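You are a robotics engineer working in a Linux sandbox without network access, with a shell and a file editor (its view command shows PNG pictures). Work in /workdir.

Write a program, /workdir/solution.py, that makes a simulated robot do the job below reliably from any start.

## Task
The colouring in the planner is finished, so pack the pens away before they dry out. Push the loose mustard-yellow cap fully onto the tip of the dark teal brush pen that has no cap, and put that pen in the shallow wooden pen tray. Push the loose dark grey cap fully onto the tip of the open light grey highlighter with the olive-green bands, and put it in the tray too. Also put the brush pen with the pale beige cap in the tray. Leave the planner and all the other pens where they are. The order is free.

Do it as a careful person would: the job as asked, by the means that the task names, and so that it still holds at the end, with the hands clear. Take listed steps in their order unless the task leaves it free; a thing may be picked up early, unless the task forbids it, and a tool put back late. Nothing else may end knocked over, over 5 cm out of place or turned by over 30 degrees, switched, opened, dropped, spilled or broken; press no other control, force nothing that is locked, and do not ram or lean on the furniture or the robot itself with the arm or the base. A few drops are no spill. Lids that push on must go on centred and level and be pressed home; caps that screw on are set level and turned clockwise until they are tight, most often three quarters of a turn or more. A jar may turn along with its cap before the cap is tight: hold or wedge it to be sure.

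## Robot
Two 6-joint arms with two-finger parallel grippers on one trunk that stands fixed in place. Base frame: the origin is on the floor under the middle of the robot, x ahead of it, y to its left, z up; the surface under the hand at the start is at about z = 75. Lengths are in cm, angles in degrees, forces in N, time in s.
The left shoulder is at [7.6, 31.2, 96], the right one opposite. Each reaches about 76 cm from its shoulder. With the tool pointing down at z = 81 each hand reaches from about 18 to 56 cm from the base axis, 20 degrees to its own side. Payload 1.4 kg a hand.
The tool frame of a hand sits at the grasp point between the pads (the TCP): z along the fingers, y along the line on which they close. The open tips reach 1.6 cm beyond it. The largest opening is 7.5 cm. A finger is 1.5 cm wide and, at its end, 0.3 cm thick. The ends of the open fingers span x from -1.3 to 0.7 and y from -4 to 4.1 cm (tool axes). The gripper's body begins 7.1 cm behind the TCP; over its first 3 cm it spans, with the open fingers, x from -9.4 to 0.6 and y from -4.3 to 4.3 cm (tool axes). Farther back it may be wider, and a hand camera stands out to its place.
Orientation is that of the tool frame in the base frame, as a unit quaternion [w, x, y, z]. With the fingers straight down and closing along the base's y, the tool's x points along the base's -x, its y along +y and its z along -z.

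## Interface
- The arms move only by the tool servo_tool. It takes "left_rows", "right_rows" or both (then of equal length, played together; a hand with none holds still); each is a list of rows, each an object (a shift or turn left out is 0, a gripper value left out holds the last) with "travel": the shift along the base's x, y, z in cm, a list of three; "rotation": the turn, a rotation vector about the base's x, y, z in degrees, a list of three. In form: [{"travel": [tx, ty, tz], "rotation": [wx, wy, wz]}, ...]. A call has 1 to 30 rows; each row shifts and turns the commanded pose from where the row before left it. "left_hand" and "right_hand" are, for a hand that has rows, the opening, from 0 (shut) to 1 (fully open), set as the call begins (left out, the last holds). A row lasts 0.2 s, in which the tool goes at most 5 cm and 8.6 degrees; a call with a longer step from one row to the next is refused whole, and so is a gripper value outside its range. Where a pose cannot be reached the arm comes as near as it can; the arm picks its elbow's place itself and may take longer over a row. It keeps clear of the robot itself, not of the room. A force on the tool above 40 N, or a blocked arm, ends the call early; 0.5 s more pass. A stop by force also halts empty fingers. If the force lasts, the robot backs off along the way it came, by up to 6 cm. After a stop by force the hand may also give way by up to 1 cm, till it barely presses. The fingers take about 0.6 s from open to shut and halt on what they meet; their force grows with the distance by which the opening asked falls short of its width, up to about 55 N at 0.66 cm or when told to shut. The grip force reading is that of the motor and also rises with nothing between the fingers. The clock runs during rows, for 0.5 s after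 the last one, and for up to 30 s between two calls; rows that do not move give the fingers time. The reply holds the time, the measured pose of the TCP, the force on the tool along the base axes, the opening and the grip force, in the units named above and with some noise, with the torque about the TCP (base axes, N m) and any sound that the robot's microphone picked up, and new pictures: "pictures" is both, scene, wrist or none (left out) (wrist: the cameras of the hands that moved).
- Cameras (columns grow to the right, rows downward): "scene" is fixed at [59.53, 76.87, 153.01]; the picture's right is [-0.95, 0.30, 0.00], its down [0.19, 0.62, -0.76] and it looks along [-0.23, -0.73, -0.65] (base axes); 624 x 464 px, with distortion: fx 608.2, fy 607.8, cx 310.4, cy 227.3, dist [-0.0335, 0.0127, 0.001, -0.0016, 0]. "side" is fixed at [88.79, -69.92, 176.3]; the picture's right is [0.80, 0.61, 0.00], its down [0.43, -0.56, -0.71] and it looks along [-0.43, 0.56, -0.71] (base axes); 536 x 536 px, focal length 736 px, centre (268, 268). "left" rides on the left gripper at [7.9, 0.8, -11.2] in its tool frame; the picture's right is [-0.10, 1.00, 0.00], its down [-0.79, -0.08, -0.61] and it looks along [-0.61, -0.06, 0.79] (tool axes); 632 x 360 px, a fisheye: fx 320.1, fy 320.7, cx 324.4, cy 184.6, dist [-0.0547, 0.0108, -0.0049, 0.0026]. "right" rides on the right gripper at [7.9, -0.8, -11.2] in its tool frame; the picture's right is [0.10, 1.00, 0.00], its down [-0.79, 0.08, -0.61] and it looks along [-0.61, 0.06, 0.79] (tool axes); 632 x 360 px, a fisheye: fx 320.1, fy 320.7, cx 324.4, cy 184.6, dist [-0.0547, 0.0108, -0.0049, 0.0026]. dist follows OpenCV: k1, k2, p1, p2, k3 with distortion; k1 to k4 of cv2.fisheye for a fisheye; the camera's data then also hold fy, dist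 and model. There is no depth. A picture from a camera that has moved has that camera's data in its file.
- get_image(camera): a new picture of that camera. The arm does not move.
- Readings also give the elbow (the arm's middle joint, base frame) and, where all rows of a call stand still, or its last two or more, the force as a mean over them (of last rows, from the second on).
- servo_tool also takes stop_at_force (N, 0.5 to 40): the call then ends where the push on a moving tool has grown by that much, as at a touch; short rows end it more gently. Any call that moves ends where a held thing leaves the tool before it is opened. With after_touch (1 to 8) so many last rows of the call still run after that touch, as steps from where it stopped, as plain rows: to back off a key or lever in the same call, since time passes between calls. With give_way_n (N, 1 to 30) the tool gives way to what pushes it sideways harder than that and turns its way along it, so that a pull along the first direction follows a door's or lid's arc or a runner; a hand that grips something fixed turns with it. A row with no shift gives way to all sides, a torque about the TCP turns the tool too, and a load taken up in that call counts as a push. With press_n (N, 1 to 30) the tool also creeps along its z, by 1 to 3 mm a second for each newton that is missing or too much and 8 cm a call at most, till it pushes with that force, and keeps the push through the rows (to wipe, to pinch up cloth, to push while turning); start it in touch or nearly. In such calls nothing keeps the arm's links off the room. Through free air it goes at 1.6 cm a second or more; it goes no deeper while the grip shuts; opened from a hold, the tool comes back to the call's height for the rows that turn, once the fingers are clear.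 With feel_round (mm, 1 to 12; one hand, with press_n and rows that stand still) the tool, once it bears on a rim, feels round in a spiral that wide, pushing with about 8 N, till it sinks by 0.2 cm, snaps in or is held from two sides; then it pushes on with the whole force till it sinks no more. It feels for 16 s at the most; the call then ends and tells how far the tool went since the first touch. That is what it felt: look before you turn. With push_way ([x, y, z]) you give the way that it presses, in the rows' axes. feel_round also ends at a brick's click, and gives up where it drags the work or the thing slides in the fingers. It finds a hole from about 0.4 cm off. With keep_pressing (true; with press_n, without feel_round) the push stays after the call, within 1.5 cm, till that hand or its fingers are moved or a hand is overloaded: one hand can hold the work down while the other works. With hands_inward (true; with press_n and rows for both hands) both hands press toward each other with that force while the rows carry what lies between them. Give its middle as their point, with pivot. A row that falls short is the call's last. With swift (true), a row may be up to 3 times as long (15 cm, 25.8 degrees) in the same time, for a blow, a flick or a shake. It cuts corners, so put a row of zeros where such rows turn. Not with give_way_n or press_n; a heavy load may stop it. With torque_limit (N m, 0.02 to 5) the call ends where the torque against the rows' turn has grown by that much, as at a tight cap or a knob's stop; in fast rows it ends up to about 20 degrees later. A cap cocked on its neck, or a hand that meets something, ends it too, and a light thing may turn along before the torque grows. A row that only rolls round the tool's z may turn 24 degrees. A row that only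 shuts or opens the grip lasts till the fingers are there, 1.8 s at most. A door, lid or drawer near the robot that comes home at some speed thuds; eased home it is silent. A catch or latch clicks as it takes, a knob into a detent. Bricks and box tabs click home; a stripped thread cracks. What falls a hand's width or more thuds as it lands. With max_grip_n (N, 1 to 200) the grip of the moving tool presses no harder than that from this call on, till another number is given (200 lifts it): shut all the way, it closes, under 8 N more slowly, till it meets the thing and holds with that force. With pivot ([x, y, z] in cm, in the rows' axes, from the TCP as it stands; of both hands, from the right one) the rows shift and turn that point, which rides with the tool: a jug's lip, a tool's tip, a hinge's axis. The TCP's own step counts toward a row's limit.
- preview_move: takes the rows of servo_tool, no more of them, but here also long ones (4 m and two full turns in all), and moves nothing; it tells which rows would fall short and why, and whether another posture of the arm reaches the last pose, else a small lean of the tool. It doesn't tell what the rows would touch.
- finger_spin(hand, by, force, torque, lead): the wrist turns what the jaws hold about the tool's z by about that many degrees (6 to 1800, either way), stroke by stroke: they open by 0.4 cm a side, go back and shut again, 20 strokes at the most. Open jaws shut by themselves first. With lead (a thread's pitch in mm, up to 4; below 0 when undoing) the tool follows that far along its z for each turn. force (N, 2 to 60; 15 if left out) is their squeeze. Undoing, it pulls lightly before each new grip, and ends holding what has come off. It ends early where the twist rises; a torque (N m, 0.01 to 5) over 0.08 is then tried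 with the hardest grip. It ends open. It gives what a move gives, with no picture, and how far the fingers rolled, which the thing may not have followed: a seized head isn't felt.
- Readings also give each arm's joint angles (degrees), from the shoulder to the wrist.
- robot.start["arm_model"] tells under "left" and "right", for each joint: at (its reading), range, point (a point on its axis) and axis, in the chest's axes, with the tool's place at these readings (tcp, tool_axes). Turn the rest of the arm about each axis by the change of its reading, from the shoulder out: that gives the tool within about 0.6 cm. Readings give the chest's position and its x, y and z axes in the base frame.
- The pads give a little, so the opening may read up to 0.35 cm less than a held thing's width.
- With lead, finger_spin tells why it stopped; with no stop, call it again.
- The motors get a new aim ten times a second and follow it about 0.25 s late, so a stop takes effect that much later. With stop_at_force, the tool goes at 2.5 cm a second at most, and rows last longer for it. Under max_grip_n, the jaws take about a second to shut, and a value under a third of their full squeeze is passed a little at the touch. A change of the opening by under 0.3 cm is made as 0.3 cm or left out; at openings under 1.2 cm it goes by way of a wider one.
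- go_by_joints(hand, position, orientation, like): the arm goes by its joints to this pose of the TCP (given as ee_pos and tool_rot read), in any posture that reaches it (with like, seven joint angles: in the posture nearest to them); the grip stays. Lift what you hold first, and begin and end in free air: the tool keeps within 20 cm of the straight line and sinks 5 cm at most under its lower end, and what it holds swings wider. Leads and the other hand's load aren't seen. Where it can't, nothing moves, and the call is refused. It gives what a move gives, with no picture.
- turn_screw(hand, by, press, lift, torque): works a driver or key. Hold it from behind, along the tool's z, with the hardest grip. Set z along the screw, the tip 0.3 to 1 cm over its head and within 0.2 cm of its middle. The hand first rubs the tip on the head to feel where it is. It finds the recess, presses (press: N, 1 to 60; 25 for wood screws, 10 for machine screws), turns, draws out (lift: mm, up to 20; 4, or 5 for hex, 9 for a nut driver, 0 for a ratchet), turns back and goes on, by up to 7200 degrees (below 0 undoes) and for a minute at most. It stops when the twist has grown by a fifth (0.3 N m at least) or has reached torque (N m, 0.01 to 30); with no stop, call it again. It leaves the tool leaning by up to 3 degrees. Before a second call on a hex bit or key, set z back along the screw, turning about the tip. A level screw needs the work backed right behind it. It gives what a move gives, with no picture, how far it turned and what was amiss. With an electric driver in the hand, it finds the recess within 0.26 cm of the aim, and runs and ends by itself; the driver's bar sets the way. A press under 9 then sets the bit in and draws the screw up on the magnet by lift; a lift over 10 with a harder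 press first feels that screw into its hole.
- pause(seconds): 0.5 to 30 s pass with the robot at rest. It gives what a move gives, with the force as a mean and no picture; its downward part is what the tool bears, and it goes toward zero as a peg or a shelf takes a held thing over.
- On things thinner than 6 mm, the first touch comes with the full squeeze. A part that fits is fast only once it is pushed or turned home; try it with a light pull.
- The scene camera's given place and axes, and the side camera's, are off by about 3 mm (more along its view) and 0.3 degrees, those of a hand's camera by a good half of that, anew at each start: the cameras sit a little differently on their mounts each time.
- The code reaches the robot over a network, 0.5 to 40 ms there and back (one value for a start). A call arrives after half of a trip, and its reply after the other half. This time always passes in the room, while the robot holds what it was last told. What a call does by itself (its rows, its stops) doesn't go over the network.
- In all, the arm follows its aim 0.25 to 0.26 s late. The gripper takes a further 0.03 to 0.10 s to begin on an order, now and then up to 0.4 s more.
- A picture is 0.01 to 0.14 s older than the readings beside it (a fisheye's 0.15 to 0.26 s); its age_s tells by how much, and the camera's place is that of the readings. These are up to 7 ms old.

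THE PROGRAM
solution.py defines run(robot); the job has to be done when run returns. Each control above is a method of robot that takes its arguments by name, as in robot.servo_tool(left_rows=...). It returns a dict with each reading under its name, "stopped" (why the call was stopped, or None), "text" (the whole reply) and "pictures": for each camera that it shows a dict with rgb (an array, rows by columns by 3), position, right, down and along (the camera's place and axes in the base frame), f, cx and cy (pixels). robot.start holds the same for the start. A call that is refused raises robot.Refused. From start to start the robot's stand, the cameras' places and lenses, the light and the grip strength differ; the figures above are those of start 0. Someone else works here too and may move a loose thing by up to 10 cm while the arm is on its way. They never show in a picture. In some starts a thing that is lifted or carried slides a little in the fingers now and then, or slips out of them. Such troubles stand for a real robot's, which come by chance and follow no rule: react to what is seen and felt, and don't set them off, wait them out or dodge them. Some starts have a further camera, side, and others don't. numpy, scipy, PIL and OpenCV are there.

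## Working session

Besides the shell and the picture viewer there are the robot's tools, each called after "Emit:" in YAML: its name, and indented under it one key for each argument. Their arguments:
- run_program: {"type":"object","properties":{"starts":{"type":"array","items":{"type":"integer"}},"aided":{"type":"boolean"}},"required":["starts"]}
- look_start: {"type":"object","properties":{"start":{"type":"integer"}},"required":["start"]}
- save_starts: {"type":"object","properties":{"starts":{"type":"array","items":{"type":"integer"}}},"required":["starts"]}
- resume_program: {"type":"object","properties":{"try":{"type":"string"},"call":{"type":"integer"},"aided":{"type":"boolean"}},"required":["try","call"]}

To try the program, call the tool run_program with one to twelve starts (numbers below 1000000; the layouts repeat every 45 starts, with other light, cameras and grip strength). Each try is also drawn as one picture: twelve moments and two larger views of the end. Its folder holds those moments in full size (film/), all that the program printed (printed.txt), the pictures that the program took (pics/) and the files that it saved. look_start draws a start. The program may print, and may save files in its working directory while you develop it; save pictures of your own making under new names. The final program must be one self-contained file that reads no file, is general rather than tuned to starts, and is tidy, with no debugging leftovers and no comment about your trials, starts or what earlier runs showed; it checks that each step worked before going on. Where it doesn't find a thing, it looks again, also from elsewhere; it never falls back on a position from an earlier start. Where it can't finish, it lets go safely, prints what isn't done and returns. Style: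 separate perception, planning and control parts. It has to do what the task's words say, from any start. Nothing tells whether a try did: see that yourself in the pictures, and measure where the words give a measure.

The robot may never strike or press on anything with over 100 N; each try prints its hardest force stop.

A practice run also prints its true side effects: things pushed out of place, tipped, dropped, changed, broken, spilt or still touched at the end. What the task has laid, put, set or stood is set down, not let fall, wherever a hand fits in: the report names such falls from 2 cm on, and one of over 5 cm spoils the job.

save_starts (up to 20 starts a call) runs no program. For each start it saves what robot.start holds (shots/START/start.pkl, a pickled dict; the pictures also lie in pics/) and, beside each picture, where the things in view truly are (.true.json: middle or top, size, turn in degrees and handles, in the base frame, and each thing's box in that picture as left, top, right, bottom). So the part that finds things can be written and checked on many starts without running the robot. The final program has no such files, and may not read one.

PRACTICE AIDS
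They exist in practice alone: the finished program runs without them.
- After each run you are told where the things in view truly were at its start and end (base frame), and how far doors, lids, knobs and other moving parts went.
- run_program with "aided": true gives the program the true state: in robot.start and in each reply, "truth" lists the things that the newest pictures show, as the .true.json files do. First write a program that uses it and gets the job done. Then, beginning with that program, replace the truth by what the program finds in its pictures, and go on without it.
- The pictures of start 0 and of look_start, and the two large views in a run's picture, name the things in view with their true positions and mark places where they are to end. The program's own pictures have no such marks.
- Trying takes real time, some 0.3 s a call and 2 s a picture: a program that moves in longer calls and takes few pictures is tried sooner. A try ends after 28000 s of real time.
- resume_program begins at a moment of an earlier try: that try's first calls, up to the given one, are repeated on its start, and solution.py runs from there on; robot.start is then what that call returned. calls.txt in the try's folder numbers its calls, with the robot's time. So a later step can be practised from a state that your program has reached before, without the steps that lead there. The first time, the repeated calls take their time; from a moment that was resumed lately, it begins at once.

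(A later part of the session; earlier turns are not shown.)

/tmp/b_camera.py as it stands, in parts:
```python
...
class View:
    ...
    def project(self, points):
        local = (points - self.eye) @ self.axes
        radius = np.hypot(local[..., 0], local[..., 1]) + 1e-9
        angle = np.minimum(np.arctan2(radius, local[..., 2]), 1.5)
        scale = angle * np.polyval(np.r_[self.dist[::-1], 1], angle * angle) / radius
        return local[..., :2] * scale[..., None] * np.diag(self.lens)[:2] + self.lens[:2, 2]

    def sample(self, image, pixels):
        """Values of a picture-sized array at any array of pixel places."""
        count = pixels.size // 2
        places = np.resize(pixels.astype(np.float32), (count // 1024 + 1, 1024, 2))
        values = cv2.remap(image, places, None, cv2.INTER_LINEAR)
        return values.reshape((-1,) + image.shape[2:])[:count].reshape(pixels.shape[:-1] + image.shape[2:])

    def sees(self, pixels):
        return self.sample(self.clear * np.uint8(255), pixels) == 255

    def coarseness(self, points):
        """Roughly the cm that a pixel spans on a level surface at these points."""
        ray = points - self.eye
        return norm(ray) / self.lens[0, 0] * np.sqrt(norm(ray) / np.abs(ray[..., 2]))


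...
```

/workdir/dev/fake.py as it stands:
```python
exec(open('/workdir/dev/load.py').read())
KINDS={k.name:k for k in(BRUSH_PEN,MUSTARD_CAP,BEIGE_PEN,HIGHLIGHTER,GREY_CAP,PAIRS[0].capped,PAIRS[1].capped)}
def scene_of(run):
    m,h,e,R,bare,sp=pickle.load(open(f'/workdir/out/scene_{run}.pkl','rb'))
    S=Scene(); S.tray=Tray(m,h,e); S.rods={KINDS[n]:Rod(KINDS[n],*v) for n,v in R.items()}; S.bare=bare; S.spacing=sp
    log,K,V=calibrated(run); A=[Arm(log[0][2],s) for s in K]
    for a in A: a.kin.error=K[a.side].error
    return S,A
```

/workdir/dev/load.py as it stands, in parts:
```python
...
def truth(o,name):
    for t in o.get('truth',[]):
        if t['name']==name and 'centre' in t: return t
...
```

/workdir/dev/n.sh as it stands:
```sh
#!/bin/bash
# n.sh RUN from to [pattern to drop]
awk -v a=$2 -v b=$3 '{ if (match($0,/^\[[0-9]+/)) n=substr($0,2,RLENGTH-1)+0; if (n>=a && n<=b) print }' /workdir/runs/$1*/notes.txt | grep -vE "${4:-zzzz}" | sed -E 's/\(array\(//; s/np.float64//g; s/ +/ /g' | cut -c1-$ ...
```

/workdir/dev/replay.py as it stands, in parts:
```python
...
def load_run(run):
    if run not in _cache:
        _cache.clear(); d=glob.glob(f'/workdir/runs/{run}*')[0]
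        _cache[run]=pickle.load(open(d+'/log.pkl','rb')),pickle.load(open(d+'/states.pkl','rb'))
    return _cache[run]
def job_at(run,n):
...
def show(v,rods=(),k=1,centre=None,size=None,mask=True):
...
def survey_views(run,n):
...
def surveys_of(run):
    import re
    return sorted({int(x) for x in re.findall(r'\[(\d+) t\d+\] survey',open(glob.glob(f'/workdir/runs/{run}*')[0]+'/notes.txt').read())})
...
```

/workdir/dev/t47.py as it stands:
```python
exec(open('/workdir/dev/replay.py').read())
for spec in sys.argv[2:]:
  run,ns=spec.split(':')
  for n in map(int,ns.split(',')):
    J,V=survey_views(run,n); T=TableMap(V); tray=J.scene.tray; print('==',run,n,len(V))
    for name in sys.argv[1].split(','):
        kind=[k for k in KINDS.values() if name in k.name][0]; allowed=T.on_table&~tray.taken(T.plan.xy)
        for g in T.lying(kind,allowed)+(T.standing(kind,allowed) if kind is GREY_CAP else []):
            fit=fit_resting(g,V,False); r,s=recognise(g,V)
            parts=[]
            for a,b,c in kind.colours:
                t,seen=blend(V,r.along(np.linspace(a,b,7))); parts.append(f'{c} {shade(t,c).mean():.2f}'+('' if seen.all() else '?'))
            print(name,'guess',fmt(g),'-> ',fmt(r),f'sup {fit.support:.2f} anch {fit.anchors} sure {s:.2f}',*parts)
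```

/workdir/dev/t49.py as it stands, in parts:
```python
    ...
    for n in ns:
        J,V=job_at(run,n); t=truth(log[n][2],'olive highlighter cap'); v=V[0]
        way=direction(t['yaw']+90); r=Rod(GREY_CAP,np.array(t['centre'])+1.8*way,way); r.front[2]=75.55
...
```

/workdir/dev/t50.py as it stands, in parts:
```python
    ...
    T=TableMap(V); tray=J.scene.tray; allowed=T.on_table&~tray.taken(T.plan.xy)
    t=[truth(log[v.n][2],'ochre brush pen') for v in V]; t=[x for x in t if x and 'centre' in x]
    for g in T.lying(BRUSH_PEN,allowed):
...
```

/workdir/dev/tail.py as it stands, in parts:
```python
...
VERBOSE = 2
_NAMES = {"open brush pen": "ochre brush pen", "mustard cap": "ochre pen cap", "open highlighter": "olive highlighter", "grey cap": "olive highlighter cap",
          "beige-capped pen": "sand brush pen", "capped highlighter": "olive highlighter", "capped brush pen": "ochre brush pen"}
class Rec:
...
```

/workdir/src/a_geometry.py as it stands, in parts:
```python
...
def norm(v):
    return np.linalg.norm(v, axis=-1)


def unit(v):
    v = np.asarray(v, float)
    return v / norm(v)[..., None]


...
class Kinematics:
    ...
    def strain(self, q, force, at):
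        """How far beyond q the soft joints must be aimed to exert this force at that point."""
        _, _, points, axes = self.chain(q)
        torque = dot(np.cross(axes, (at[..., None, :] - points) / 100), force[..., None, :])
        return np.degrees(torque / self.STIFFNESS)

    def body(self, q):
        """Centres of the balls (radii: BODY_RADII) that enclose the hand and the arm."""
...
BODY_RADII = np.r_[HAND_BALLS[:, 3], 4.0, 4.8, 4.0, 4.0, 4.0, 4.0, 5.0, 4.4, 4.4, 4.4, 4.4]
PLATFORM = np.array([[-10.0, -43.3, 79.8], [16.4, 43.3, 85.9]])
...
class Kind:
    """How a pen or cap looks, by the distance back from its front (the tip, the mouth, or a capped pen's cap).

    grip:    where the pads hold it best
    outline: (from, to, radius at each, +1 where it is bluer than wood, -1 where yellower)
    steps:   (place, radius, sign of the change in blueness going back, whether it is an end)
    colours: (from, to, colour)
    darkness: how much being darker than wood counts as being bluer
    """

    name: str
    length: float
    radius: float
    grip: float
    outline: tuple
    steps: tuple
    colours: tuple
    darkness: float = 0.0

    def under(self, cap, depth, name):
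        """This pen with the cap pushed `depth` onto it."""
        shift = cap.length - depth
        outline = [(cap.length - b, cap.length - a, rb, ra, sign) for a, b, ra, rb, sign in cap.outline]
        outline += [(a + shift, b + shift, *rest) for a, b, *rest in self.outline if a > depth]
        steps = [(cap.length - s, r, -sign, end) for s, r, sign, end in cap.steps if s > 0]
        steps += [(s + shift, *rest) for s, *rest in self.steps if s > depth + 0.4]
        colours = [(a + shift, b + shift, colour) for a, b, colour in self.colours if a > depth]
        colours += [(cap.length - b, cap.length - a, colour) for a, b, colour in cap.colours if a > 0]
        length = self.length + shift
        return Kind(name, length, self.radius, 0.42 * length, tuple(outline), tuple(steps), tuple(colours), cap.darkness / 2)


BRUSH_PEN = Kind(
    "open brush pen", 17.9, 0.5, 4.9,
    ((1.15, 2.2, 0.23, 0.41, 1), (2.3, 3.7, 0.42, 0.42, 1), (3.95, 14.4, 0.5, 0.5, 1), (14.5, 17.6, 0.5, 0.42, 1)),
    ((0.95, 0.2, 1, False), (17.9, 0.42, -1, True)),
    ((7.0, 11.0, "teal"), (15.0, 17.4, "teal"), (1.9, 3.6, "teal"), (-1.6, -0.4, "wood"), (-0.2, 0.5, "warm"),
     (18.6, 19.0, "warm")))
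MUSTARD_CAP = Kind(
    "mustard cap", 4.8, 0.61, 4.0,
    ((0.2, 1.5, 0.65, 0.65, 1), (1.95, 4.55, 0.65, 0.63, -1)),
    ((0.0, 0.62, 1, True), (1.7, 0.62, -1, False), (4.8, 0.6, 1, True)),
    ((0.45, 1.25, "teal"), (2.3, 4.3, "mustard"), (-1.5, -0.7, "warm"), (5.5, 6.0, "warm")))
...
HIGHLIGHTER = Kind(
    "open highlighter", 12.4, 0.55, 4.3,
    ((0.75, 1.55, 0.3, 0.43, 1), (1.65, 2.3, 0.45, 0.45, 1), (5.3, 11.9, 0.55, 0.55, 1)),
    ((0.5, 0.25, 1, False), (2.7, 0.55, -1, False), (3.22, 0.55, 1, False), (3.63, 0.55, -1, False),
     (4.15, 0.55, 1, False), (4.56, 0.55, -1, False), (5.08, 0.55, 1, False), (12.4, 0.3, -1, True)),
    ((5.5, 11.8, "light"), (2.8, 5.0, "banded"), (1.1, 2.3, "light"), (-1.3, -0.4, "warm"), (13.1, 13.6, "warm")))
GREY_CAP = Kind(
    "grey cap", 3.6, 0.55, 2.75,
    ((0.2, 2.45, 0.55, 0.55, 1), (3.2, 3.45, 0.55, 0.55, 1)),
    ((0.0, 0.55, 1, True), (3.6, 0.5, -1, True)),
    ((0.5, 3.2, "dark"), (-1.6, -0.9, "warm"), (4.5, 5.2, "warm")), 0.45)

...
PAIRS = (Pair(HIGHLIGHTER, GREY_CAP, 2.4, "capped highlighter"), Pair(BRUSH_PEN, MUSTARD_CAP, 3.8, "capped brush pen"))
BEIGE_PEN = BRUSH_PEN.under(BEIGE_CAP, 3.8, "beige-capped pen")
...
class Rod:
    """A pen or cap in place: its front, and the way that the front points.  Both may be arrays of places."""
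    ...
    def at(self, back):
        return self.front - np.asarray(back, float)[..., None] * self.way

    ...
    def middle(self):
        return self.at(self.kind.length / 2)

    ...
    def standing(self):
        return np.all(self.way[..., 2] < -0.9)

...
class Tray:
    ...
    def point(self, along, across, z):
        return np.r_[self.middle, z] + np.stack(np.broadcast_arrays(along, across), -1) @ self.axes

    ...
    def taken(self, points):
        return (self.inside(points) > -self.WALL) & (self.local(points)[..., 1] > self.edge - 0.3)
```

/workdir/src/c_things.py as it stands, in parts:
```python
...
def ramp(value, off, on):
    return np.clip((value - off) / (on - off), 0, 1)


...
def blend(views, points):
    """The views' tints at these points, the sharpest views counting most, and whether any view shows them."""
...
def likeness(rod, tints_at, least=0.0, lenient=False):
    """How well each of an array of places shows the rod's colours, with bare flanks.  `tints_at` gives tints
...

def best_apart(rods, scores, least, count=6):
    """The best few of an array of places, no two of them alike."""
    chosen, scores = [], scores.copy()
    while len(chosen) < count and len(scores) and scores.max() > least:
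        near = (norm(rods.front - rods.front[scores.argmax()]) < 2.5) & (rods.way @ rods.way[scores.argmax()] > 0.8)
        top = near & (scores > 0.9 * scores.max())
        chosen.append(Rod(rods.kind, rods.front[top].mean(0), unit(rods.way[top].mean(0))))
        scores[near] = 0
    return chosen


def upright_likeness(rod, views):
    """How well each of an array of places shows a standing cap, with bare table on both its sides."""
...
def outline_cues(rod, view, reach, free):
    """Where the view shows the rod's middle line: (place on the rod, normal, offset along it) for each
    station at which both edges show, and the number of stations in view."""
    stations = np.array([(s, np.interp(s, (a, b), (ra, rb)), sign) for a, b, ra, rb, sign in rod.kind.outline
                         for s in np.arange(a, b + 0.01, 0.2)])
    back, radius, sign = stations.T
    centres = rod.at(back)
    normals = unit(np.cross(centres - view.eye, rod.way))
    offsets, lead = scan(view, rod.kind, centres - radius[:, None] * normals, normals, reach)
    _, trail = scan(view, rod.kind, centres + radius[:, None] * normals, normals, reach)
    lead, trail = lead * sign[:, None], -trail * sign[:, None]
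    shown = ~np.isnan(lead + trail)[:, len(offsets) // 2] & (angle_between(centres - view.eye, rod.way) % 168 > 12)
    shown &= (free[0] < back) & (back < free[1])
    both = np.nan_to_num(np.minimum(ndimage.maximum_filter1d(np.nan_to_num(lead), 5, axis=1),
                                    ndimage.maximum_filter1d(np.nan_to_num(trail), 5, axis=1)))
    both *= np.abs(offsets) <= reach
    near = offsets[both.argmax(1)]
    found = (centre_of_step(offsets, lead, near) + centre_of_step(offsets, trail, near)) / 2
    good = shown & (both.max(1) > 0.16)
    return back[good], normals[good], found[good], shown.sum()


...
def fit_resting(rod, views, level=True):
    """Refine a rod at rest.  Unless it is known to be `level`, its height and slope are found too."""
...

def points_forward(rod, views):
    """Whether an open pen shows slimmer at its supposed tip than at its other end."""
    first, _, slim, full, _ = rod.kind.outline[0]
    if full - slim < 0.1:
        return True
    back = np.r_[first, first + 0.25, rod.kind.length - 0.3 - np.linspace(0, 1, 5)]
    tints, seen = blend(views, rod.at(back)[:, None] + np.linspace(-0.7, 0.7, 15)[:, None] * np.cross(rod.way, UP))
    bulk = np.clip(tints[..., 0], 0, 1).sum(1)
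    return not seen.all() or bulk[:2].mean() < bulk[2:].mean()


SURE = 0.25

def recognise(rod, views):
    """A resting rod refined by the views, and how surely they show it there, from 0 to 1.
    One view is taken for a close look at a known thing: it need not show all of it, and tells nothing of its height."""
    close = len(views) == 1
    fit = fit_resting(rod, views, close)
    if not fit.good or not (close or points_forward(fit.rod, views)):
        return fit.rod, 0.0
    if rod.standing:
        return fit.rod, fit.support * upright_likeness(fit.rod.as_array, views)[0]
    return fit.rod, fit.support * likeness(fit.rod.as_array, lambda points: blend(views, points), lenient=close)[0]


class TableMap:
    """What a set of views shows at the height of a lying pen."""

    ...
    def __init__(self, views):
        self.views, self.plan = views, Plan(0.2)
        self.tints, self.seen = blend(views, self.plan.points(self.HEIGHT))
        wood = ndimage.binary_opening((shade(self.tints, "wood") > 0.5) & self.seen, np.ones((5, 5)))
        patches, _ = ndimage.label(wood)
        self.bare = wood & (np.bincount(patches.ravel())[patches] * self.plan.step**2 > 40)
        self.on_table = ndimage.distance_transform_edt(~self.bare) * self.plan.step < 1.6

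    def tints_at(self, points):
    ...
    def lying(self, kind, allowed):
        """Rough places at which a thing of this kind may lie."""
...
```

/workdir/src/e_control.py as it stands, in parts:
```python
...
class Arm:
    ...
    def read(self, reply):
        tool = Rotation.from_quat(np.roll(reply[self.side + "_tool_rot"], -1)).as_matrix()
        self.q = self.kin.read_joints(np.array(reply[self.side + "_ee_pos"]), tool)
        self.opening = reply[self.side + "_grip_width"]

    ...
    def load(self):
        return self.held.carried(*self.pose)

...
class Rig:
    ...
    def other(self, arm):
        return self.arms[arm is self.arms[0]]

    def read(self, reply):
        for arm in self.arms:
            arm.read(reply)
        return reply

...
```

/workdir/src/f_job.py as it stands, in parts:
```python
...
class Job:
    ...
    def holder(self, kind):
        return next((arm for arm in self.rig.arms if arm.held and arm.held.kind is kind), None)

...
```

```bash
cd /workdir; cat dev/t48.py; python3 dev/t48.py 2>&1 | tail -30 | cut -c1-250; grep -hE "TAKE|PUT|MEET|TROUBLE" runs/019_start1[1248]/notes.txt | cut -c1-130
```

```text
exec(open('/workdir/dev/replay.py').read())
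import re
for d in sorted(glob.glob('/workdir/runs/01[34589]_*')):
    notes=open(d+'/notes.txt').read(); run=os.path.basename(d)
    for m in re.finditer(r'\[(\d+) t(\d+)\] MSG stopped in row (\d+) \((\w+) hand\): the held thing left',notes):
        n=int(m.group(1)); side=m.group(4); log=pickle.load(open(d+'/log.pkl','rb'))
        takes=re.findall(r'\[(\d+) t(\d+)\] TAKE (.*?) '+side,notes[:m.start()]); alltakes=re.findall(r'TAKE',notes[:m.start()])
        g=[i for i in range(n) if log[i][1].get(side+'_hand')==0][-1]
        path=sum(norm(np.array(log[i+1][2][side+'_ee_pos'])-log[i][2][side+'_ee_pos']) for i in range(g,n))
        print(run,n,side,takes[-1][2],'take#',len(alltakes),'held for',round(log[n][2]['time']-log[g][2]['time']),'s, carried',round(path),'from',log[n-1][2][side+'_ee_pos'],'to',log[n][2][side+'_ee_pos'],'grip',log[n-1][2][side+'_grip_force'],log[n-1][2][side+'_grip_width'],'>',log[n][2][side+'_grip_width'])
    sl=[(a,k,b,c) for a,k,b,c in re.findall(r'\[(\d+) t\d+\]  load (.*?) mid.*?back ([\d.]+)>([\d.]+)',notes) if abs(float(b)-float(c))>0.4]
    if sl: print('   slides',run,sl[:5])
014_start3 235 right mustard cap take# 7 held for 96 s, carried 126 from [41.33, -16.0, 82.09] to [42.97, -34.3, 81.77] grip 50.8 1.12 > 0.0
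015_start3 186 right mustard cap take# 7 held for 41 s, carried 72 from [30.17, -42.18, 80.86] to [30.49, -35.31, 81.07] grip 51.5 1.15 > 0.0
015_start3 242 right mustard cap take# 8 held for 73 s, carried 45 from [30.72, -36.22, 84.37] to [34.99, -37.84, 83.15] grip 50.8 1.04 > 0.0
   slides 015_start3 [('103', 'capped highlighter', '5.78', '6.64'), ('106', 'capped highlighter', '6.64', '5.66')]
   slides 015_start8 [('53', 'open highlighter', '4.09', '5.03')]
   slides 018_start3 [('124', 'mustard cap', '4.00', '4.41'), ('126', 'mustard cap', '4.00', '4.59'), ('128', 'mustard cap', '4.00', '4.60')]
018_start8 236 right mustard cap take# 10 held for 9 s, carried 55 from [32.72, 18.87, 80.79] to [42.38, -31.67, 81.42] grip 55.1 1.09 > 0.0
   slides 018_start8 [('52', 'open highlighter', '4.09', '4.95')]
019_start10 73 right grey cap take# 3 held for 43 s, carried 39 from [30.7, -42.17, 83.13] to [44.25, -23.3, 83.26] grip 53.3 0.99 > 0.0
   slides 019_start12 [('106', 'capped highlighter', '5.44', '6.21')]
019_start13 76 right grey cap take# 3 held for 38 s, carried 32 from [30.96, -41.91, 83.02] to [41.46, -29.38, 83.14] grip 54.3 0.99 > 0.0
019_start15 171 right mustard cap take# 7 held for 7 s, carried 34 from [32.38, 19.24, 81.31] to [47.01, -7.14, 80.92] grip 54.3 1.15 > 0.0
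   slides 019_start17 [('102', 'capped highlighter', '5.49', '6.35'), ('105', 'capped highlighter', '6.35', '5.47'), ('122', 'mustard cap', '4.00', '4.46'), ('124', 'mustard cap', '4.00', '4.42'), ('127', 'mustard cap', '4.00', '4.43')]
[30 t72] TAKE open highlighter right back 6.2 way [1. 0. 0.]
[41 t110] PUT right open highlighter mid [34.   -8.   76.05] hd 180.0 rise 0.0
[53 t132] TAKE grey cap right back 2.9 way [0.64 0.   0.77]
[63 t151] TAKE open highlighter left back 4.3 way [1. 0. 0.]
[75 t177] MEET left [34. 24. 82.] -75.0 0.26 [-20. -60.]
[104 t230] PUT left capped highlighter mid [33.18 -7.2  76.05] hd -179.9 rise -0.0
[118 t261] TAKE mustard cap left back 2.4 way [-1. -0. -0.]
[128 t282] PUT left mustard cap mid [32.   18.   75.61] hd -20.0 rise 0.0
[138 t300] TAKE open brush pen left back 12.5 way [-1. -0. -0.]
[148 t319] PUT left open brush pen mid [42.  26.  75.5] hd -100.0 rise 0.0
[159 t340] TAKE mustard cap right back 4.0 way [1. 0. 0.]
[171 t370] TAKE open brush pen left back 4.9 way [1. 0. 0.]
[181 t394] MEET left [31. -9. 82.] 150.0 0.0 [60. 10.]
[213 t456] PUT left capped brush pen mid [33.18 -4.44 76.  ] hd -179.9 rise -0.0
[229 t491] TAKE beige-capped pen left back 8.1 way [-0.91 -0.    0.41]
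[239 t510] PUT left beige-capped pen mid [33.18 -9.95 76.  ] hd 0.1 rise 0.0
[30 t73] TAKE open highlighter right back 4.3 way [1. 0. 0.]
[39 t105] PUT right open highlighter mid [38.   -8.   76.05] hd 180.0 rise 0.0
[50 t126] TAKE grey cap right back 2.9 way [0.64 0.   0.77]
[60 t145] TAKE open highlighter left back 4.3 way [ 0.98  0.   -0.21]
[72 t172] MEET left [31. 21. 82.] -60.0 0.26 [-30. -50.]
[102 t229] PUT left capped highlighter mid [38.07 -7.06 76.05] hd -179.8 rise -0.0
[116 t262] TAKE mustard cap left back 4.0 way [-1. -0. -0.]
[125 t282] PUT left mustard cap mid [34.   18.   75.61] hd -20.0 rise 0.0
[136 t300] TAKE open brush pen left back 12.6 way [-0.98 -0.    0.21]
[147 t322] PUT left open brush pen mid [46.  26.  75.5] hd 80.0 rise 0.0
[158 t343] TAKE mustard cap right back 4.0 way [1. 0. 0.]
[171 t374] TAKE open brush pen left back 4.9 way [1. 0. 0.]
[183 t402] MEET left [31. -9. 82.] 150.0 0.0 [60. 10.]
[217 t466] PUT left capped brush pen mid [38.06 -4.32 76.  ] hd -179.8 rise -0.0
[233 t500] TAKE beige-capped pen left back 13.4 way [-0.91 -0.    0.41]
[244 t522] PUT left beige-capped pen mid [38.08 -9.79 76.  ] hd 0.2 rise 0.0
[30 t73] TAKE open highlighter right back 8.7 way [1. 0. 0.]
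[40 t109] PUT right open highlighter mid [ 28.   -22.    75.55] hd -140.0 rise 0.0
[52 t130] TAKE grey cap right back 2.9 way [0.64 0.   0.77]
[61 t147] TAKE open highlighter left back 4.3 way [0.98 0.   0.21]
[74 t175] MEET left [31. 24. 82.] -75.0 0.26 [-20. -60.]
[105 t236] PUT left capped highlighter mid [27.94 -7.1  76.05] hd 179.5 rise -0.0
[119 t267] TAKE mustard cap left back 2.4 way [-1. -0. -0.]
[129 t290] PUT left mustard cap mid [36.   30.   75.61] hd -80.0 rise 0.0
[139 t308] TAKE open brush pen left back 4.9 way [-1. -0. -0.]
[150 t331] PUT left open brush pen mid [30.  20.  75.5] hd -20.0 rise 0.0
[162 t353] TAKE mustard cap left back 4.0 way [1. 0. 0.]
[172 t376] TAKE open brush pen right back 4.9 way [1. 0. 0.]
[185 t406] MEET right [31. -9. 82.] -30.0 0.0 [10. 60.]
[218 t469] PUT right capped brush pen mid [27.97 -4.34 76.  ] hd 179.5 rise -0.0
[234 t506] TAKE beige-capped pen left back 13.2 way [-1. -0. -0.]
[245 t530] PUT left beige-capped pen mid [27.92 -9.85 76.  ] hd -0.5 rise 0.0
[30 t74] TAKE open highlighter right back 8.7 way [1. 0. 0.]
[39 t106] PUT right open highlighter mid [ 30.   -20.    75.55] hd -140.0 rise 0.0
[51 t127] TAKE grey cap right back 2.9 way [0.64 0.   0.77]
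[60 t144] TAKE open highlighter left back 4.3 way [0.98 0.   0.21]
[72 t170] MEET left [31. 24. 82.] -75.0 0.26 [-20. -60.]
[103 t230] PUT left capped highlighter mid [28.07 -6.94 76.05] hd -179.9 rise -0.0
[116 t260] TAKE mustard cap left back 2.4 way [-1. -0. -0.]
[126 t281] PUT left mustard cap mid [36.   30.   75.61] hd -100.0 rise 0.0
[136 t300] TAKE open brush pen left back 4.9 way [-1. -0. -0.]
[146 t323] PUT left open brush pen mid [30.  20.  75.5] hd -20.0 rise 0.0
[157 t343] TAKE mustard cap left back 4.0 way [1. 0. 0.]
[166 t364] TAKE open brush pen right back 4.9 way [1. 0. 0.]
[179 t394] MEET right [31. -9. 82.] -30.0 0.0 [10. 60.]
[210 t453] PUT right capped brush pen mid [28.07 -9.67 76.  ] hd -179.9 rise -0.0
[225 t488] TAKE beige-capped pen left back 13.2 way [-1. -0. -0.]
[237 t513] PUT left beige-capped pen mid [28.06 -4.21 76.  ] hd 0.1 rise 0.0
```

```bash
cd /workdir; cat > dev/v7.py <<'EOF'
exec(open('/workdir/dev/replay.py').read())
run,n=sys.argv[1],int(sys.argv[2])
J,V=survey_views(run,n); tray=J.scene.tray; c=tray.point(0,4,76)
V=sorted(V,key=lambda v:v.coarseness(c)+1-v.sees(v.project(c)))[:4]
ims=[show(v,(),3,c,(640,400),False) for v in V]
cv2.imwrite('/workdir/out/a.png',np.vstack([np.hstack(ims[:2]),np.hstack(ims[2:])]))
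print([round(float(v.coarseness(c)),2) for v in V])
EOF
python3 dev/v7.py 019_start12 30
```

```text
[0.06, 0.11, 0.11, 0.12]
```

View /workdir/out/a.png

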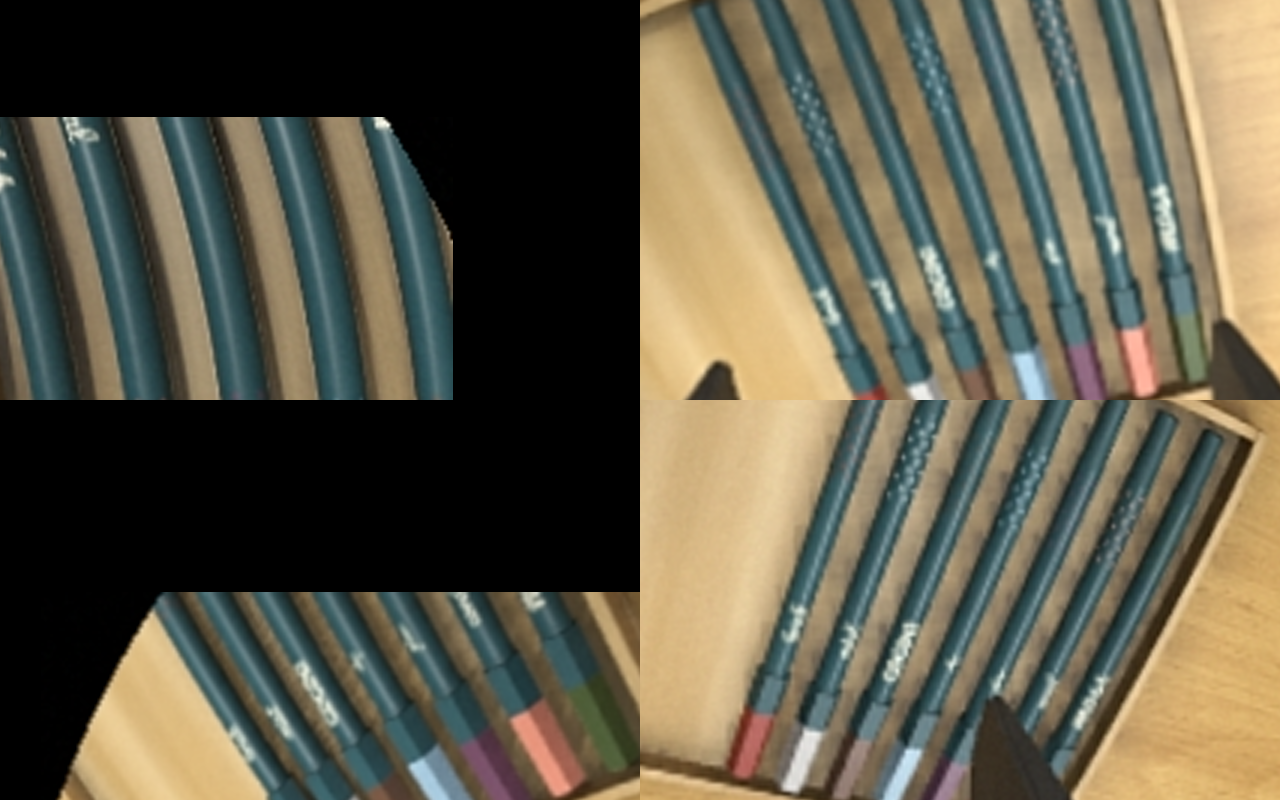

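```bash
cd /workdir; python3 - <<'EOF'
import re
p='src/a_geometry.py'; s=open(p).read()
s=s.replace('''    darkness: how much being darker than wood counts as being bluer
    """
''','''    darkness: how much being darker than wood counts as being bluer
    ring:    the place of a shiny ring, where nothing else tells its ends apart
    """
''')
s=s.replace('''    darkness: float = 0.0

''','''    darkness: float = 0.0
    ring: float = 0.0

    @property
    def stations(self):
        """Places along the outline, with the radius and the sign at each."""
        return np.transpose([(s, np.interp(s, (a, b), (ra, rb)), sign) for a, b, ra, rb, sign in self.outline
                             for s in np.arange(a, b + 0.01, 0.2)])

''')
s=s.replace('''(4.5, 5.2, "warm")), 0.45)''','''(4.5, 5.2, "warm")), 0.45, 2.85)''')
open(p,'w').write(s)

p='src/c_things.py'; s=open(p).read()
s=s.replace('''def best_apart(rods, scores, least, count=6):
    """The best few of an array of places, no two of them alike."""
    chosen, scores = [], scores.copy()
    while len(chosen) < count and len(scores) and scores.max() > least:
        near = (norm(rods.front - rods.front[scores.argmax()]) < 2.5) & (rods.way @ rods.way[scores.argmax()] > 0.8)
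        top = near & (scores > 0.9 * scores.max())
        chosen.append(Rod(rods.kind, rods.front[top].mean(0), unit(rods.way[top].mean(0))))
        scores[near] = 0
    return chosen
''','''def best_apart(rods, scores, least, count=10):
    """The best few of an array of places; at each spot there is at most one either way round."""
    chosen, scores, middles = [], scores.copy(), rods.middle
    while len(chosen) < count and len(scores) and scores.max() > least:
        near, alike = norm(middles - middles[scores.argmax()]) < 2.5, rods.way @ rods.way[scores.argmax()]
        top = near & (alike > 0.8) & (scores > 0.9 * scores.max())
        chosen.append(Rod(rods.kind, rods.front[top].mean(0), unit(rods.way[top].mean(0))))
        scores[near & (alike > -0.8)] = 0
    return chosen
''')
s=s.replace('''    station at which both edges show, and the number of stations in view."""
    stations = np.array([(s, np.interp(s, (a, b), (ra, rb)), sign) for a, b, ra, rb, sign in rod.kind.outline
                         for s in np.arange(a, b + 0.01, 0.2)])
    back, radius, sign = stations.T
''','''    station at which both edges show, and at how many they should; yellow on wood need not show well."""
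    back, radius, sign = rod.kind.stations
''')
s=s.replace("return back[good], normals[good], found[good], shown.sum()","return back[good], normals[good], found[good], shown @ np.where(good | (sign > 0), 1.0, 0.4)")
a=s.index('def points_forward'); b=s.index('SURE = 0.25')
s=s[:a]+'''def taper_misfit(rod, views):
    """By how much an open pen's thickness, as the views show it, differs from its kind's where that tapers."""
    back, radius, _ = rod.kind.stations
    centres, total, weights = rod.at(back), np.full(len(back), 1e-9), np.full(len(back), 1e-9)
    for view in views:
        across = np.cross(unit(centres - view.eye), rod.way)
        pixels = view.project(centres[:, None] + np.linspace(-0.8, 0.8, 17)[:, None] * unit(across)[:, None])
        weight = view.sees(pixels).all(1) * norm(across) ** 2 * (20 / norm(centres - view.eye)) ** 4
        total += weight * np.clip(view.sample(view.tints, pixels)[..., 0], 0, 1).sum(1)
        weights += weight
    girth, full = total / weights, radius == rod.kind.radius
    return np.abs(girth / np.median(girth[full]) * rod.kind.radius - radius)[~full].mean()


def ring_gleam(rod, views):
    """How much plainer a cap's shiny ring shows at its own place than as far from the other end."""
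    back = rod.kind.ring + np.array([-0.65, -0.45, -0.15, 0.0, 0.15])
    centres, total, weights = rod.at([back, rod.kind.length - back]), 0.0, 1e-9
    for view in views:
        pixels = view.project(centres + rod.kind.radius * unit(np.cross(rod.way, np.cross(view.eye - centres, rod.way))))
        gleam = view.sample(view.tints, pixels) @ [-1, 0, 1]
        weight = view.sees(pixels).all() / view.coarseness(rod.middle) ** 3
        total += weight * ([1, -1] @ (gleam[:, 2:].mean(1) - gleam[:, :2].mean(1)))
        weights += weight
    return total / weights


'''+s[b:]
s=s.replace('''    fit = fit_resting(rod, views, close)
    if not fit.good or not (close or points_forward(fit.rod, views)):
        return fit.rod, 0.0
    if rod.standing:
        return fit.rod, fit.support * upright_likeness(fit.rod.as_array, views)[0]
    return fit.rod, fit.support * likeness(fit.rod.as_array, lambda points: blend(views, points), lenient=close)[0]
''','''    fit = fit_resting(rod, views, close)
    rod, sureness = fit.rod, fit.good * fit.support
    if rod.standing:
        return rod, sureness * upright_likeness(rod.as_array, views)[0]
    if rod.kind.ring:
        sureness *= ramp(ring_gleam(rod, views), -0.1, 0.05)
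    if rod.kind is BRUSH_PEN and not close:
        sureness *= ramp(taper_misfit(rod, views), 0.09, 0.05)
    return rod, sureness * likeness(rod.as_array, lambda points: blend(views, points), lenient=close)[0]
''')
s=s.replace('''        self.on_table = ndimage.distance_transform_edt(~self.bare) * self.plan.step < 1.6
''','''        near_wood = ndimage.distance_transform_edt(~self.bare) * self.plan.step < 1.6
        self.on_table = near_wood & (self.plan.xy[..., 0] > PLATFORM[1, 0])
''')
open(p,'w').write(s)
EOF
cat > dev/t51.py <<'EOF'
# for every logged survey and kind: sureness of the true candidate and of the best false one
exec(open('/workdir/dev/replay.py').read())
NAMES={BRUSH_PEN:'ochre brush pen',MUSTARD_CAP:'ochre pen cap',HIGHLIGHTER:'olive highlighter',GREY_CAP:'olive highlighter cap',BEIGE_PEN:'sand brush pen',PAIRS[0].capped:'olive highlighter',PAIRS[1].capped:'ochre brush pen'}
for run in sys.argv[1:]:
  log,_=load_run(run)
  for n in surveys_of(run):
    try: J,V=survey_views(run,n)
    except Exception as e: print(run,n,'skip',e); continue
    if len(V)<3: continue
    T=TableMap(V); tray=J.scene.tray; allowed=T.on_table&~tray.taken(T.plan.xy); out=[]
    kinds=[BEIGE_PEN]+[k for p in PAIRS for k in([p.capped] if p in J.capped else [p.pen,p.cap])]
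    for kind in kinds:
        if J.holder(kind): continue
        t=[truth(log[v.n][2],NAMES[kind]) for v in V]; t=[x for x in t if x and 'centre' in x]
        res=[recognise(g,V) for g in T.lying(kind,allowed)+(T.standing(kind,allowed) if kind is GREY_CAP else [])]
        res.sort(key=lambda e:-e[1]); ok=[e for e in res if t and norm(np.array(t[0]['centre'])-e[0].middle)<1.5]
        best=ok[0] if ok else None
        bad=[e for e in res if best is None or norm(e[0].middle-best[0].middle)>1.5 or e[0].way@best[0].way<0.9]
        x=f"{kind.name.replace('capped','c')[:7]} {best[1] if best else -1:.2f}/{bad[0][1] if bad else 0:.2f}"
        if kind is BRUSH_PEN: x+=f" m{taper_misfit(best[0],V) if best else -1:.3f}/{min([taper_misfit(e[0],V) for e in bad],default=1):.3f}"
        if kind is GREY_CAP and best and not best[0].standing: x+=f" ring {ring_gleam(best[0],V):.2f}"
        if bad and bad[0][1]>0.2: x+=f" !{bad[0][0].middle[:2].round()}"
        out.append(x)
    print(run,n,len(V),' | '.join(out),flush=True)
EOF
(python3 dev/t51.py 019_start10 019_start13 019_start15 019_start17 > out/t50a.txt 2>&1 &) ; timeout 570 python3 dev/t51.py 019_start12 019_start14 019_start16 019_start18 019_start19 019_start11 018_start8 018_start0 018_start3 > out/t50b.txt 2>&1;  cat out/t50a.txt out/t50b.txt | sed 's/  */ /g'
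```

```text
019_start10 30 14 beige-c 0.84/0.25 ![50. 17.] | open hi 1.00/0.00 | grey ca 0.56/0.00 | open br 0.79/0.77 m0.019/0.048 ![43. 21.] | mustard 0.81/0.00
019_start10 89 7 beige-c 0.59/0.00 | grey ca 0.98/0.00 ring 0.36 | open br 0.14/0.09 m0.047/0.062 | mustard 0.98/0.83 ![32. 28.]
019_start10 131 14 beige-c 0.91/0.10 | open hi 0.97/0.00 | grey ca 0.93/0.00 ring 0.47 | open br 0.72/0.59 m0.020/0.056 ![43. 21.] | mustard 0.92/0.00
019_start10 163 14 beige-c 0.72/0.08 | open hi 0.98/0.00 | grey ca 0.95/0.00 ring 0.39 | open br 0.70/0.57 m0.029/0.054 ![43. 21.] | mustard 0.78/0.00
019_start10 193 14 beige-c 0.87/0.23 ![50. 17.] | open hi 0.96/0.00 | grey ca 0.87/0.00 ring 0.40 | open br 0.75/0.72 m0.020/0.047 ![43. 21.] | mustard 0.67/0.00
019_start10 223 14 beige-c 0.89/0.04 | open hi 0.88/0.00 | grey ca -1.00/0.00 | open br 0.73/0.17 m0.029/0.065 | mustard 0.83/0.00
019_start10 391 14 beige-c -1.00/0.00 | open hi 0.98/0.00 | grey ca 0.97/0.00 ring 0.49 | c brush -1.00/0.00
019_start13 30 14 beige-c 0.89/0.14 | open hi 0.92/0.00 | grey ca 0.53/0.00 | open br 0.85/0.30 m0.031/0.072 ![48. 16.] | mustard 0.76/0.00
019_start13 92 7 beige-c 0.67/0.05 | grey ca 0.77/0.04 ring 0.24 | open br 0.26/0.09 m0.042/0.086 | mustard 0.60/0.00
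019_start13 308 7 beige-c 0.71/0.01 | grey ca -1.00/0.00 | open br 0.26/0.00 m0.035/0.092 | mustard 0.54/0.00
019_start15 30 14 beige-c 0.80/0.07 | open hi 0.92/0.00 | grey ca 0.68/0.00 | open br 0.77/0.42 m0.019/0.067 ![48. 21.] | mustard 0.80/0.00
019_start15 202 14 beige-c 1.00/0.01 | c highl -1.00/0.00 | open br 0.95/0.17 m0.014/0.082 | mustard 0.56/0.00
019_start15 233 14 beige-c 1.00/0.14 | c highl -1.00/0.00 | open br 0.97/0.59 m0.035/0.061 ![44. 27.] | mustard 0.51/0.00
019_start15 265 14 beige-c 0.60/0.13 | c highl -1.00/0.00 | open br 0.94/0.12 m0.019/0.065 | mustard 0.64/0.00
019_start15 416 14 beige-c -1.00/0.00 | c highl -1.00/0.00 | c brush -1.00/0.00
019_start17 30 14 beige-c 0.91/0.18 | open hi 0.92/0.00 | grey ca 0.56/0.00 | open br 0.80/0.12 m0.034/0.074 | mustard 0.83/0.00
019_start17 332 14 beige-c -1.00/0.00 | c highl -1.00/0.00 | c brush -1.00/0.00
019_start12 30 14 beige-c 0.68/0.11 | open hi 0.94/0.00 | grey ca 0.63/0.00 | open br 0.68/0.34 m0.037/0.070 ![53. 21.] | mustard 0.80/0.00
019_start12 286 14 beige-c 0.95/0.26 ![ 35. -10.] | c highl -1.00/0.00 | c brush -1.00/0.00
019_start14 30 14 beige-c 0.88/0.14 | open hi 1.00/0.00 | grey ca 0.66/0.00 | open br 0.82/0.74 m0.015/0.055 ![43. 21.] | mustard 0.85/0.00
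019_start14 289 14 beige-c 0.96/0.19 | c highl -1.00/0.00 | c brush -1.00/0.00
019_start16 30 14 beige-c 0.81/0.15 | open hi 0.91/0.00 | grey ca 0.55/0.00 | open br 0.77/0.35 m0.036/0.072 ![53. 21.] | mustard 0.79/0.00
019_start16 290 14 beige-c 0.98/0.30 ![ 35. -10.] | c highl -1.00/0.00 | c brush -1.00/0.00
019_start18 30 14 beige-c 0.89/0.12 | open hi 0.97/0.00 | grey ca 0.74/0.00 | open br 0.78/0.67 m0.013/0.055 ![43. 21.] | mustard 0.78/0.00
019_start18 280 14 beige-c -1.00/0.00 | c highl -1.00/0.00 | c brush -1.00/0.00
019_start19 30 14 beige-c 0.85/0.13 | open hi 0.81/0.00 | grey ca 0.68/0.00 | open br 0.77/0.57 m0.019/0.061 ![48. 21.] | mustard 0.72/0.00
019_start19 294 14 beige-c 0.88/0.00 | c highl -1.00/0.00 | c brush -1.00/0.00
019_start11 30 14 beige-c 0.78/0.13 | open hi 0.95/0.00 | grey ca 0.61/0.00 | open br 0.81/0.44 m0.022/0.068 ![48. 21.] | mustard 0.86/0.00
019_start11 282 14 beige-c 0.97/0.00 | c highl -1.00/0.00 | c brush -1.00/0.00
018_start8 30 14 beige-c 0.83/0.12 | open hi 0.81/0.00 | grey ca 0.52/0.00 | open br 0.73/0.38 m0.032/0.069 ![53. 21.] | mustard 0.69/0.00
018_start8 266 14 beige-c 1.00/0.13 | c highl 0.92/0.00 | open br 0.82/0.16 m0.018/0.076 | mustard 0.69/0.00
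018_start8 397 14 beige-c 0.97/0.00 | c highl -1.00/0.00 | c brush -1.00/0.00
018_start0 30 14 beige-c 0.74/0.13 | open hi 0.94/0.00 | grey ca 0.64/0.00 | open br 0.61/0.49 m0.023/0.058 ![53. 21.] | mustard 0.83/0.00
018_start0 308 14 beige-c -1.00/0.29 ![ 35. -10.] | c highl -1.00/0.00 | c brush -1.00/0.00
018_start3 30 14 beige-c 0.87/0.14 | open hi 0.94/0.00 | grey ca 0.55/0.00 | open br 0.76/0.69 m0.014/0.053 ![48. 21.] | mustard 0.85/0.00
018_start3 278 14 beige-c 0.99/0.00 | c highl -1.00/0.00 | c brush -1.00/0.00
```

```bash
cd /workdir; sed -i 's/ramp(taper_misfit(rod, views), 0.09, 0.05)/ramp(taper_misfit(rod, views), 0.08, 0.025)/' src/c_things.py; python3 dev/t47.py "mustard,beige" 019_start10:89,30 2>&1 | cut -c1-220; W=200 dev/n.sh 019_start17 168 215 'glide|   to|face|load'
```

```text
== 019_start10 89 7
mustard guess [32.39 28.01 75.6 ] hd 7 rise 0 ->  [32.31 27.85 75.68] hd 13 rise -4 sup 0.98 anch 6 sure 0.98 teal 1.00 mustard 1.00 warm 1.00 warm 1.00
mustard guess [33.05 29.64 75.6 ] hd -42 rise 0 ->  [32.44 27.57 75.82] hd -22 rise 13 sup 0.93 anch 5 sure 0.83 teal 1.00 mustard 1.00 warm 1.00 warm 1.00
beige guess [52.77 15.66 75.6 ] hd -23 rise 0 ->  [52.99 16.39 75.25] hd -20 rise -2 sup 0.87 anch 4 sure 0.59 teal 0.80 teal 1.00 warm 1.00 teal 1.00 beige 1.00
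beige guess [42.68 20.86 75.6 ] hd -1 rise 0 ->  [42.31 21.7  75.13] hd 4 rise -2 sup 0.64 anch 0 sure 0.00 teal 0.92 teal 0.30 warm 1.00 teal 0.65 beige 0.02
beige guess [ 56.59 -32.5   75.6 ] hd -113 rise 0 ->  [ 56.01 -33.91  75.36] hd -115 rise -1 sup 0.99 anch 7 sure 0.00 teal 1.00 teal 1.00 warm 1.00 teal 1.00 beige 0.00
beige guess [ 57.06 -31.91  75.6 ] hd 62 rise 0 ->  [ 57.3  -31.13  75.43] hd 65 rise 1 sup 1.00 anch 6 sure 0.00 teal 1.00 teal 1.00 warm 1.00 teal 1.00 beige 0.00
== 019_start10 30 14
mustard guess [32.45 27.96 75.6 ] hd 1 rise 0 ->  [32.38 27.96 75.47] hd -2 rise 0 sup 0.81 anch 20 sure 0.81 teal 1.00 mustard 1.00 warm 1.00 warm 1.00
beige guess [52.91 15.97 75.6 ] hd -23 rise 0 ->  [53.09 15.95 75.34] hd -23 rise -0 sup 0.84 anch 11 sure 0.84 teal 1.00 teal 1.00 warm 1.00 teal 1.00 beige 1.00
beige guess [47.92 18.21 75.6 ] hd -20 rise 0 ->  [47.87 18.16 75.37] hd -23 rise -0 sup 0.57 anch 0 sure 0.00 teal 1.00 teal 0.69 warm 1.00 teal 1.00 beige 0.00
beige guess [50.58 16.86 75.6 ] hd 156 rise 0 ->  [49.96 17.26 75.34] hd 157 rise -0 sup 0.80 anch 12 sure 0.25 teal 1.00 teal 1.00 warm 0.54 teal 1.00 beige 0.42
beige guess [43.55 20.89 75.6 ] hd -1 rise 0 ->  [44.41 21.04 75.54] hd 1 rise -1 sup 0.78 anch 10 sure 0.13 teal 1.00 teal 1.00 warm 1.00 teal 1.00 beige 0.14
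beige guess [ 56.59 -32.4   75.6 ] hd -113 rise 0 ->  [ 56.28 -34.11  75.  ] hd -115 rise -1 sup 0.83 anch 9 sure 0.00 teal 1.00 teal 1.00 warm 1.00 teal 1.00 beige 0.00
beige guess [45.88 18.89 75.6 ] hd 160 rise 0 ->  [45.91 18.99 75.44] hd 157 rise 1 sup 0.60 anch 0 sure 0.00 teal 1.00 teal 1.00 warm 0.00 teal 0.95 beige 0.06
beige guess [42.95 21.22 75.6 ] hd 178 rise 0 ->  [41.22 20.99 75.59] hd -179 rise 2 sup 0.75 anch 7 sure 0.00 teal 1.00 teal 1.00 warm 0.01 teal 1.00 beige 0.00
[169 t370] spot open brush pen mid [35.62 16.23 75.5 ] hd -20.3 rise -0.0 sure 1.00 moved [-0.04 0.08 0. ] T [35.8, 15.9, 75.5]), -110.0, 90)
[174 t379] width 0.9
[174 t379] MEET right [31. 15. 82.] -150.0 0.0 [-60. 0.]
[178 t397] SIGHT False gap 2.82 miss 0.33 skew 1.6
[182 t403] SIGHT True gap 1.31 miss 0.99 skew 0.6
[185 t408] SIGHT True gap 0.48 miss 0.09 skew 0.2
[191 t418] SIGHT True gap -0.69 miss 0.06 skew 0.9
[195 t425] THREADED True gap -3.47 miss 0.08 skew 0.4
[196 t426] press 3.0 gap -3.77 miss 0.11 skew 0.3 [] strain 3.3 2.7 lag 1.3 1.5
[197 t428] press 7.0 gap -4.03 miss 0.15 skew 0.8 [] strain 6.8 6.3 lag 2.9 3.3
[198 t429] press 10.0 gap -4.19 miss 0.19 skew 1.1 [] strain 9.0 9.0 lag 4.1 4.6
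[199 t430] press 12.0 gap -4.28 miss 0.21 skew 1.3 [] strain 10.7 10.7 lag 4.9 5.5
[200 t431] MSG None None ['left hand out of reach, approached as far as the arm can: row 1 (row 1: the arm would meet the other arm; short by 0.9 cm and 2.0 degrees)']
[200 t431] TROUBLE a move was cut short: out of reach
[201 t433] press 0.0 gap -3.66 miss 0.09 skew 0.5 [] strain 1.1 0.8 lag 0.3 0.4
[203 t438] survey Tray(middle=array([32.98, -4.9 ]), heading=(-0.22628322073737356), edge=(-2.2000000000000353)) 
 beige-capped pen mid [57.84 10.93 75.5 ] hd -23.8 rise -0.0 
 capped highlighter mid [ 32.95 -12.03 76.05] hd 179.8 rise -0.0
[205 t446] MEET right [31. 12. 82.] -150.0 0.0 [-60. 0.]
[206 t452] TROUBLE the left hand has no free way
[206 t452] survey Tray(middle=array([32.98, -4.9 ]), heading=(-0.22628322073737356), edge=(-2.2000000000000353)) 
 beige-capped pen mid [57.84 10.93 75.5 ] hd -23.8 rise -0.0 
 capped highlighter mid [ 32.95 -12.03 76.05] hd 179.8 rise -0.0
[206 t452] MEET right [31. 12. 82.] -150.0 0.0 [-60. 0.]
[207 t456] TROUBLE the left hand has no free way
[207 t456] survey Tray(middle=array([32.98, -4.9 ]), heading=(-0.22628322073737356), edge=(-2.2000000000000353)) 
 beige-capped pen mid [57.84 10.93 75.5 ] hd -23.8 rise -0.0 
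 capped highlighter mid [ 32.95 -12.03 76.05] hd 179.8 rise -0.0
[207 t456] PUT right open brush pen mid [36. 12. 75.5] hd 180.0 rise 0.0
```

```bash
cd /workdir; cat > dev/t52.py <<'EOF'
exec(open('/workdir/dev/replay.py').read())
import re
# ball gaps of the commanded poses during presses
for d in sorted(glob.glob('/workdir/runs/01[89]_*')):
    run=os.path.basename(d); notes=open(d+'/notes.txt').read(); log,_=load_run(run)
    for m in re.finditer(r'\[(\d+) t\d+\] MEET (.*)',notes):
        n0=int(m.group(1)); rest=notes[m.end():]; rest=rest[:re.search(r'CAPPED|survey|$',rest).start()]
        pr=[(int(a),float(b)) for a,b in re.findall(r'\[(\d+) t\d+\]   press ([-\d.]+)',rest)]
        if not pr: continue
        n,f=max(pr,key=lambda e:e[1]); J,_=job_at(run,n); A=J.rig.arms
        pen=[a for a in A if a.side==m.group(2).split()[0]][0]; cap=J.rig.other(pen); way=pen.load.way; tip=pen.load.front
        out=[]
        for F in (0,6,12,14,18,21):
            qs=[a.q+a.kin.strain(a.q,F*way*s,tip) for a,s in((pen,1),(cap,-1))]
            B=[a.kin.body(q) for a,q in zip((pen,cap),qs)]
            g=norm(B[0][3:,None]-B[1][None,3:])-BODY_RADII[3:,None]-BODY_RADII[3:]; i,j=np.unravel_index(g.argmin(),g.shape)
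            out.append(f'{g.min():.1f}({i+3},{j+3})')
        print(run[4:],m.group(2)[:45],'F',f,'FAIL' if 'would meet' in rest else '',*out)
EOF
python3 dev/t52.py | sed 's/  */ /g'
```

```text
start0 left [40. -9. 82.] 165.0 0.26 [60. 20.] F 21.5 3.7(7,4) 3.4(7,11) 2.4(7,11) 2.2(7,11) 1.5(4,4) 0.8(4,4)
start0 left [31. -9. 82.] 150.0 0.0 [60. 0.] F 16.0 2.9(14,11) 1.3(4,4) 0.4(4,4) 0.6(4,4) 0.2(4,6) -0.4(4,6)
start1 left [34. 18. 82.] -75.0 0.26 [-30. -60.] F 14.0 51.5(17,17) 51.1(17,17) 49.6(6,5) 48.2(6,5) 45.7(6,5) 43.9(6,5)Traceback (most recent call last):
  File "/workdir/dev/t52.py", line 10, in <module>
    n,f=max(pr,key=lambda e:e[1]); J,_=job_at(run,n); A=J.rig.arms
                                       ~~~~~~^^^^^^^
  File "<string>", line 14, in job_at
IndexError: list index out of range
```

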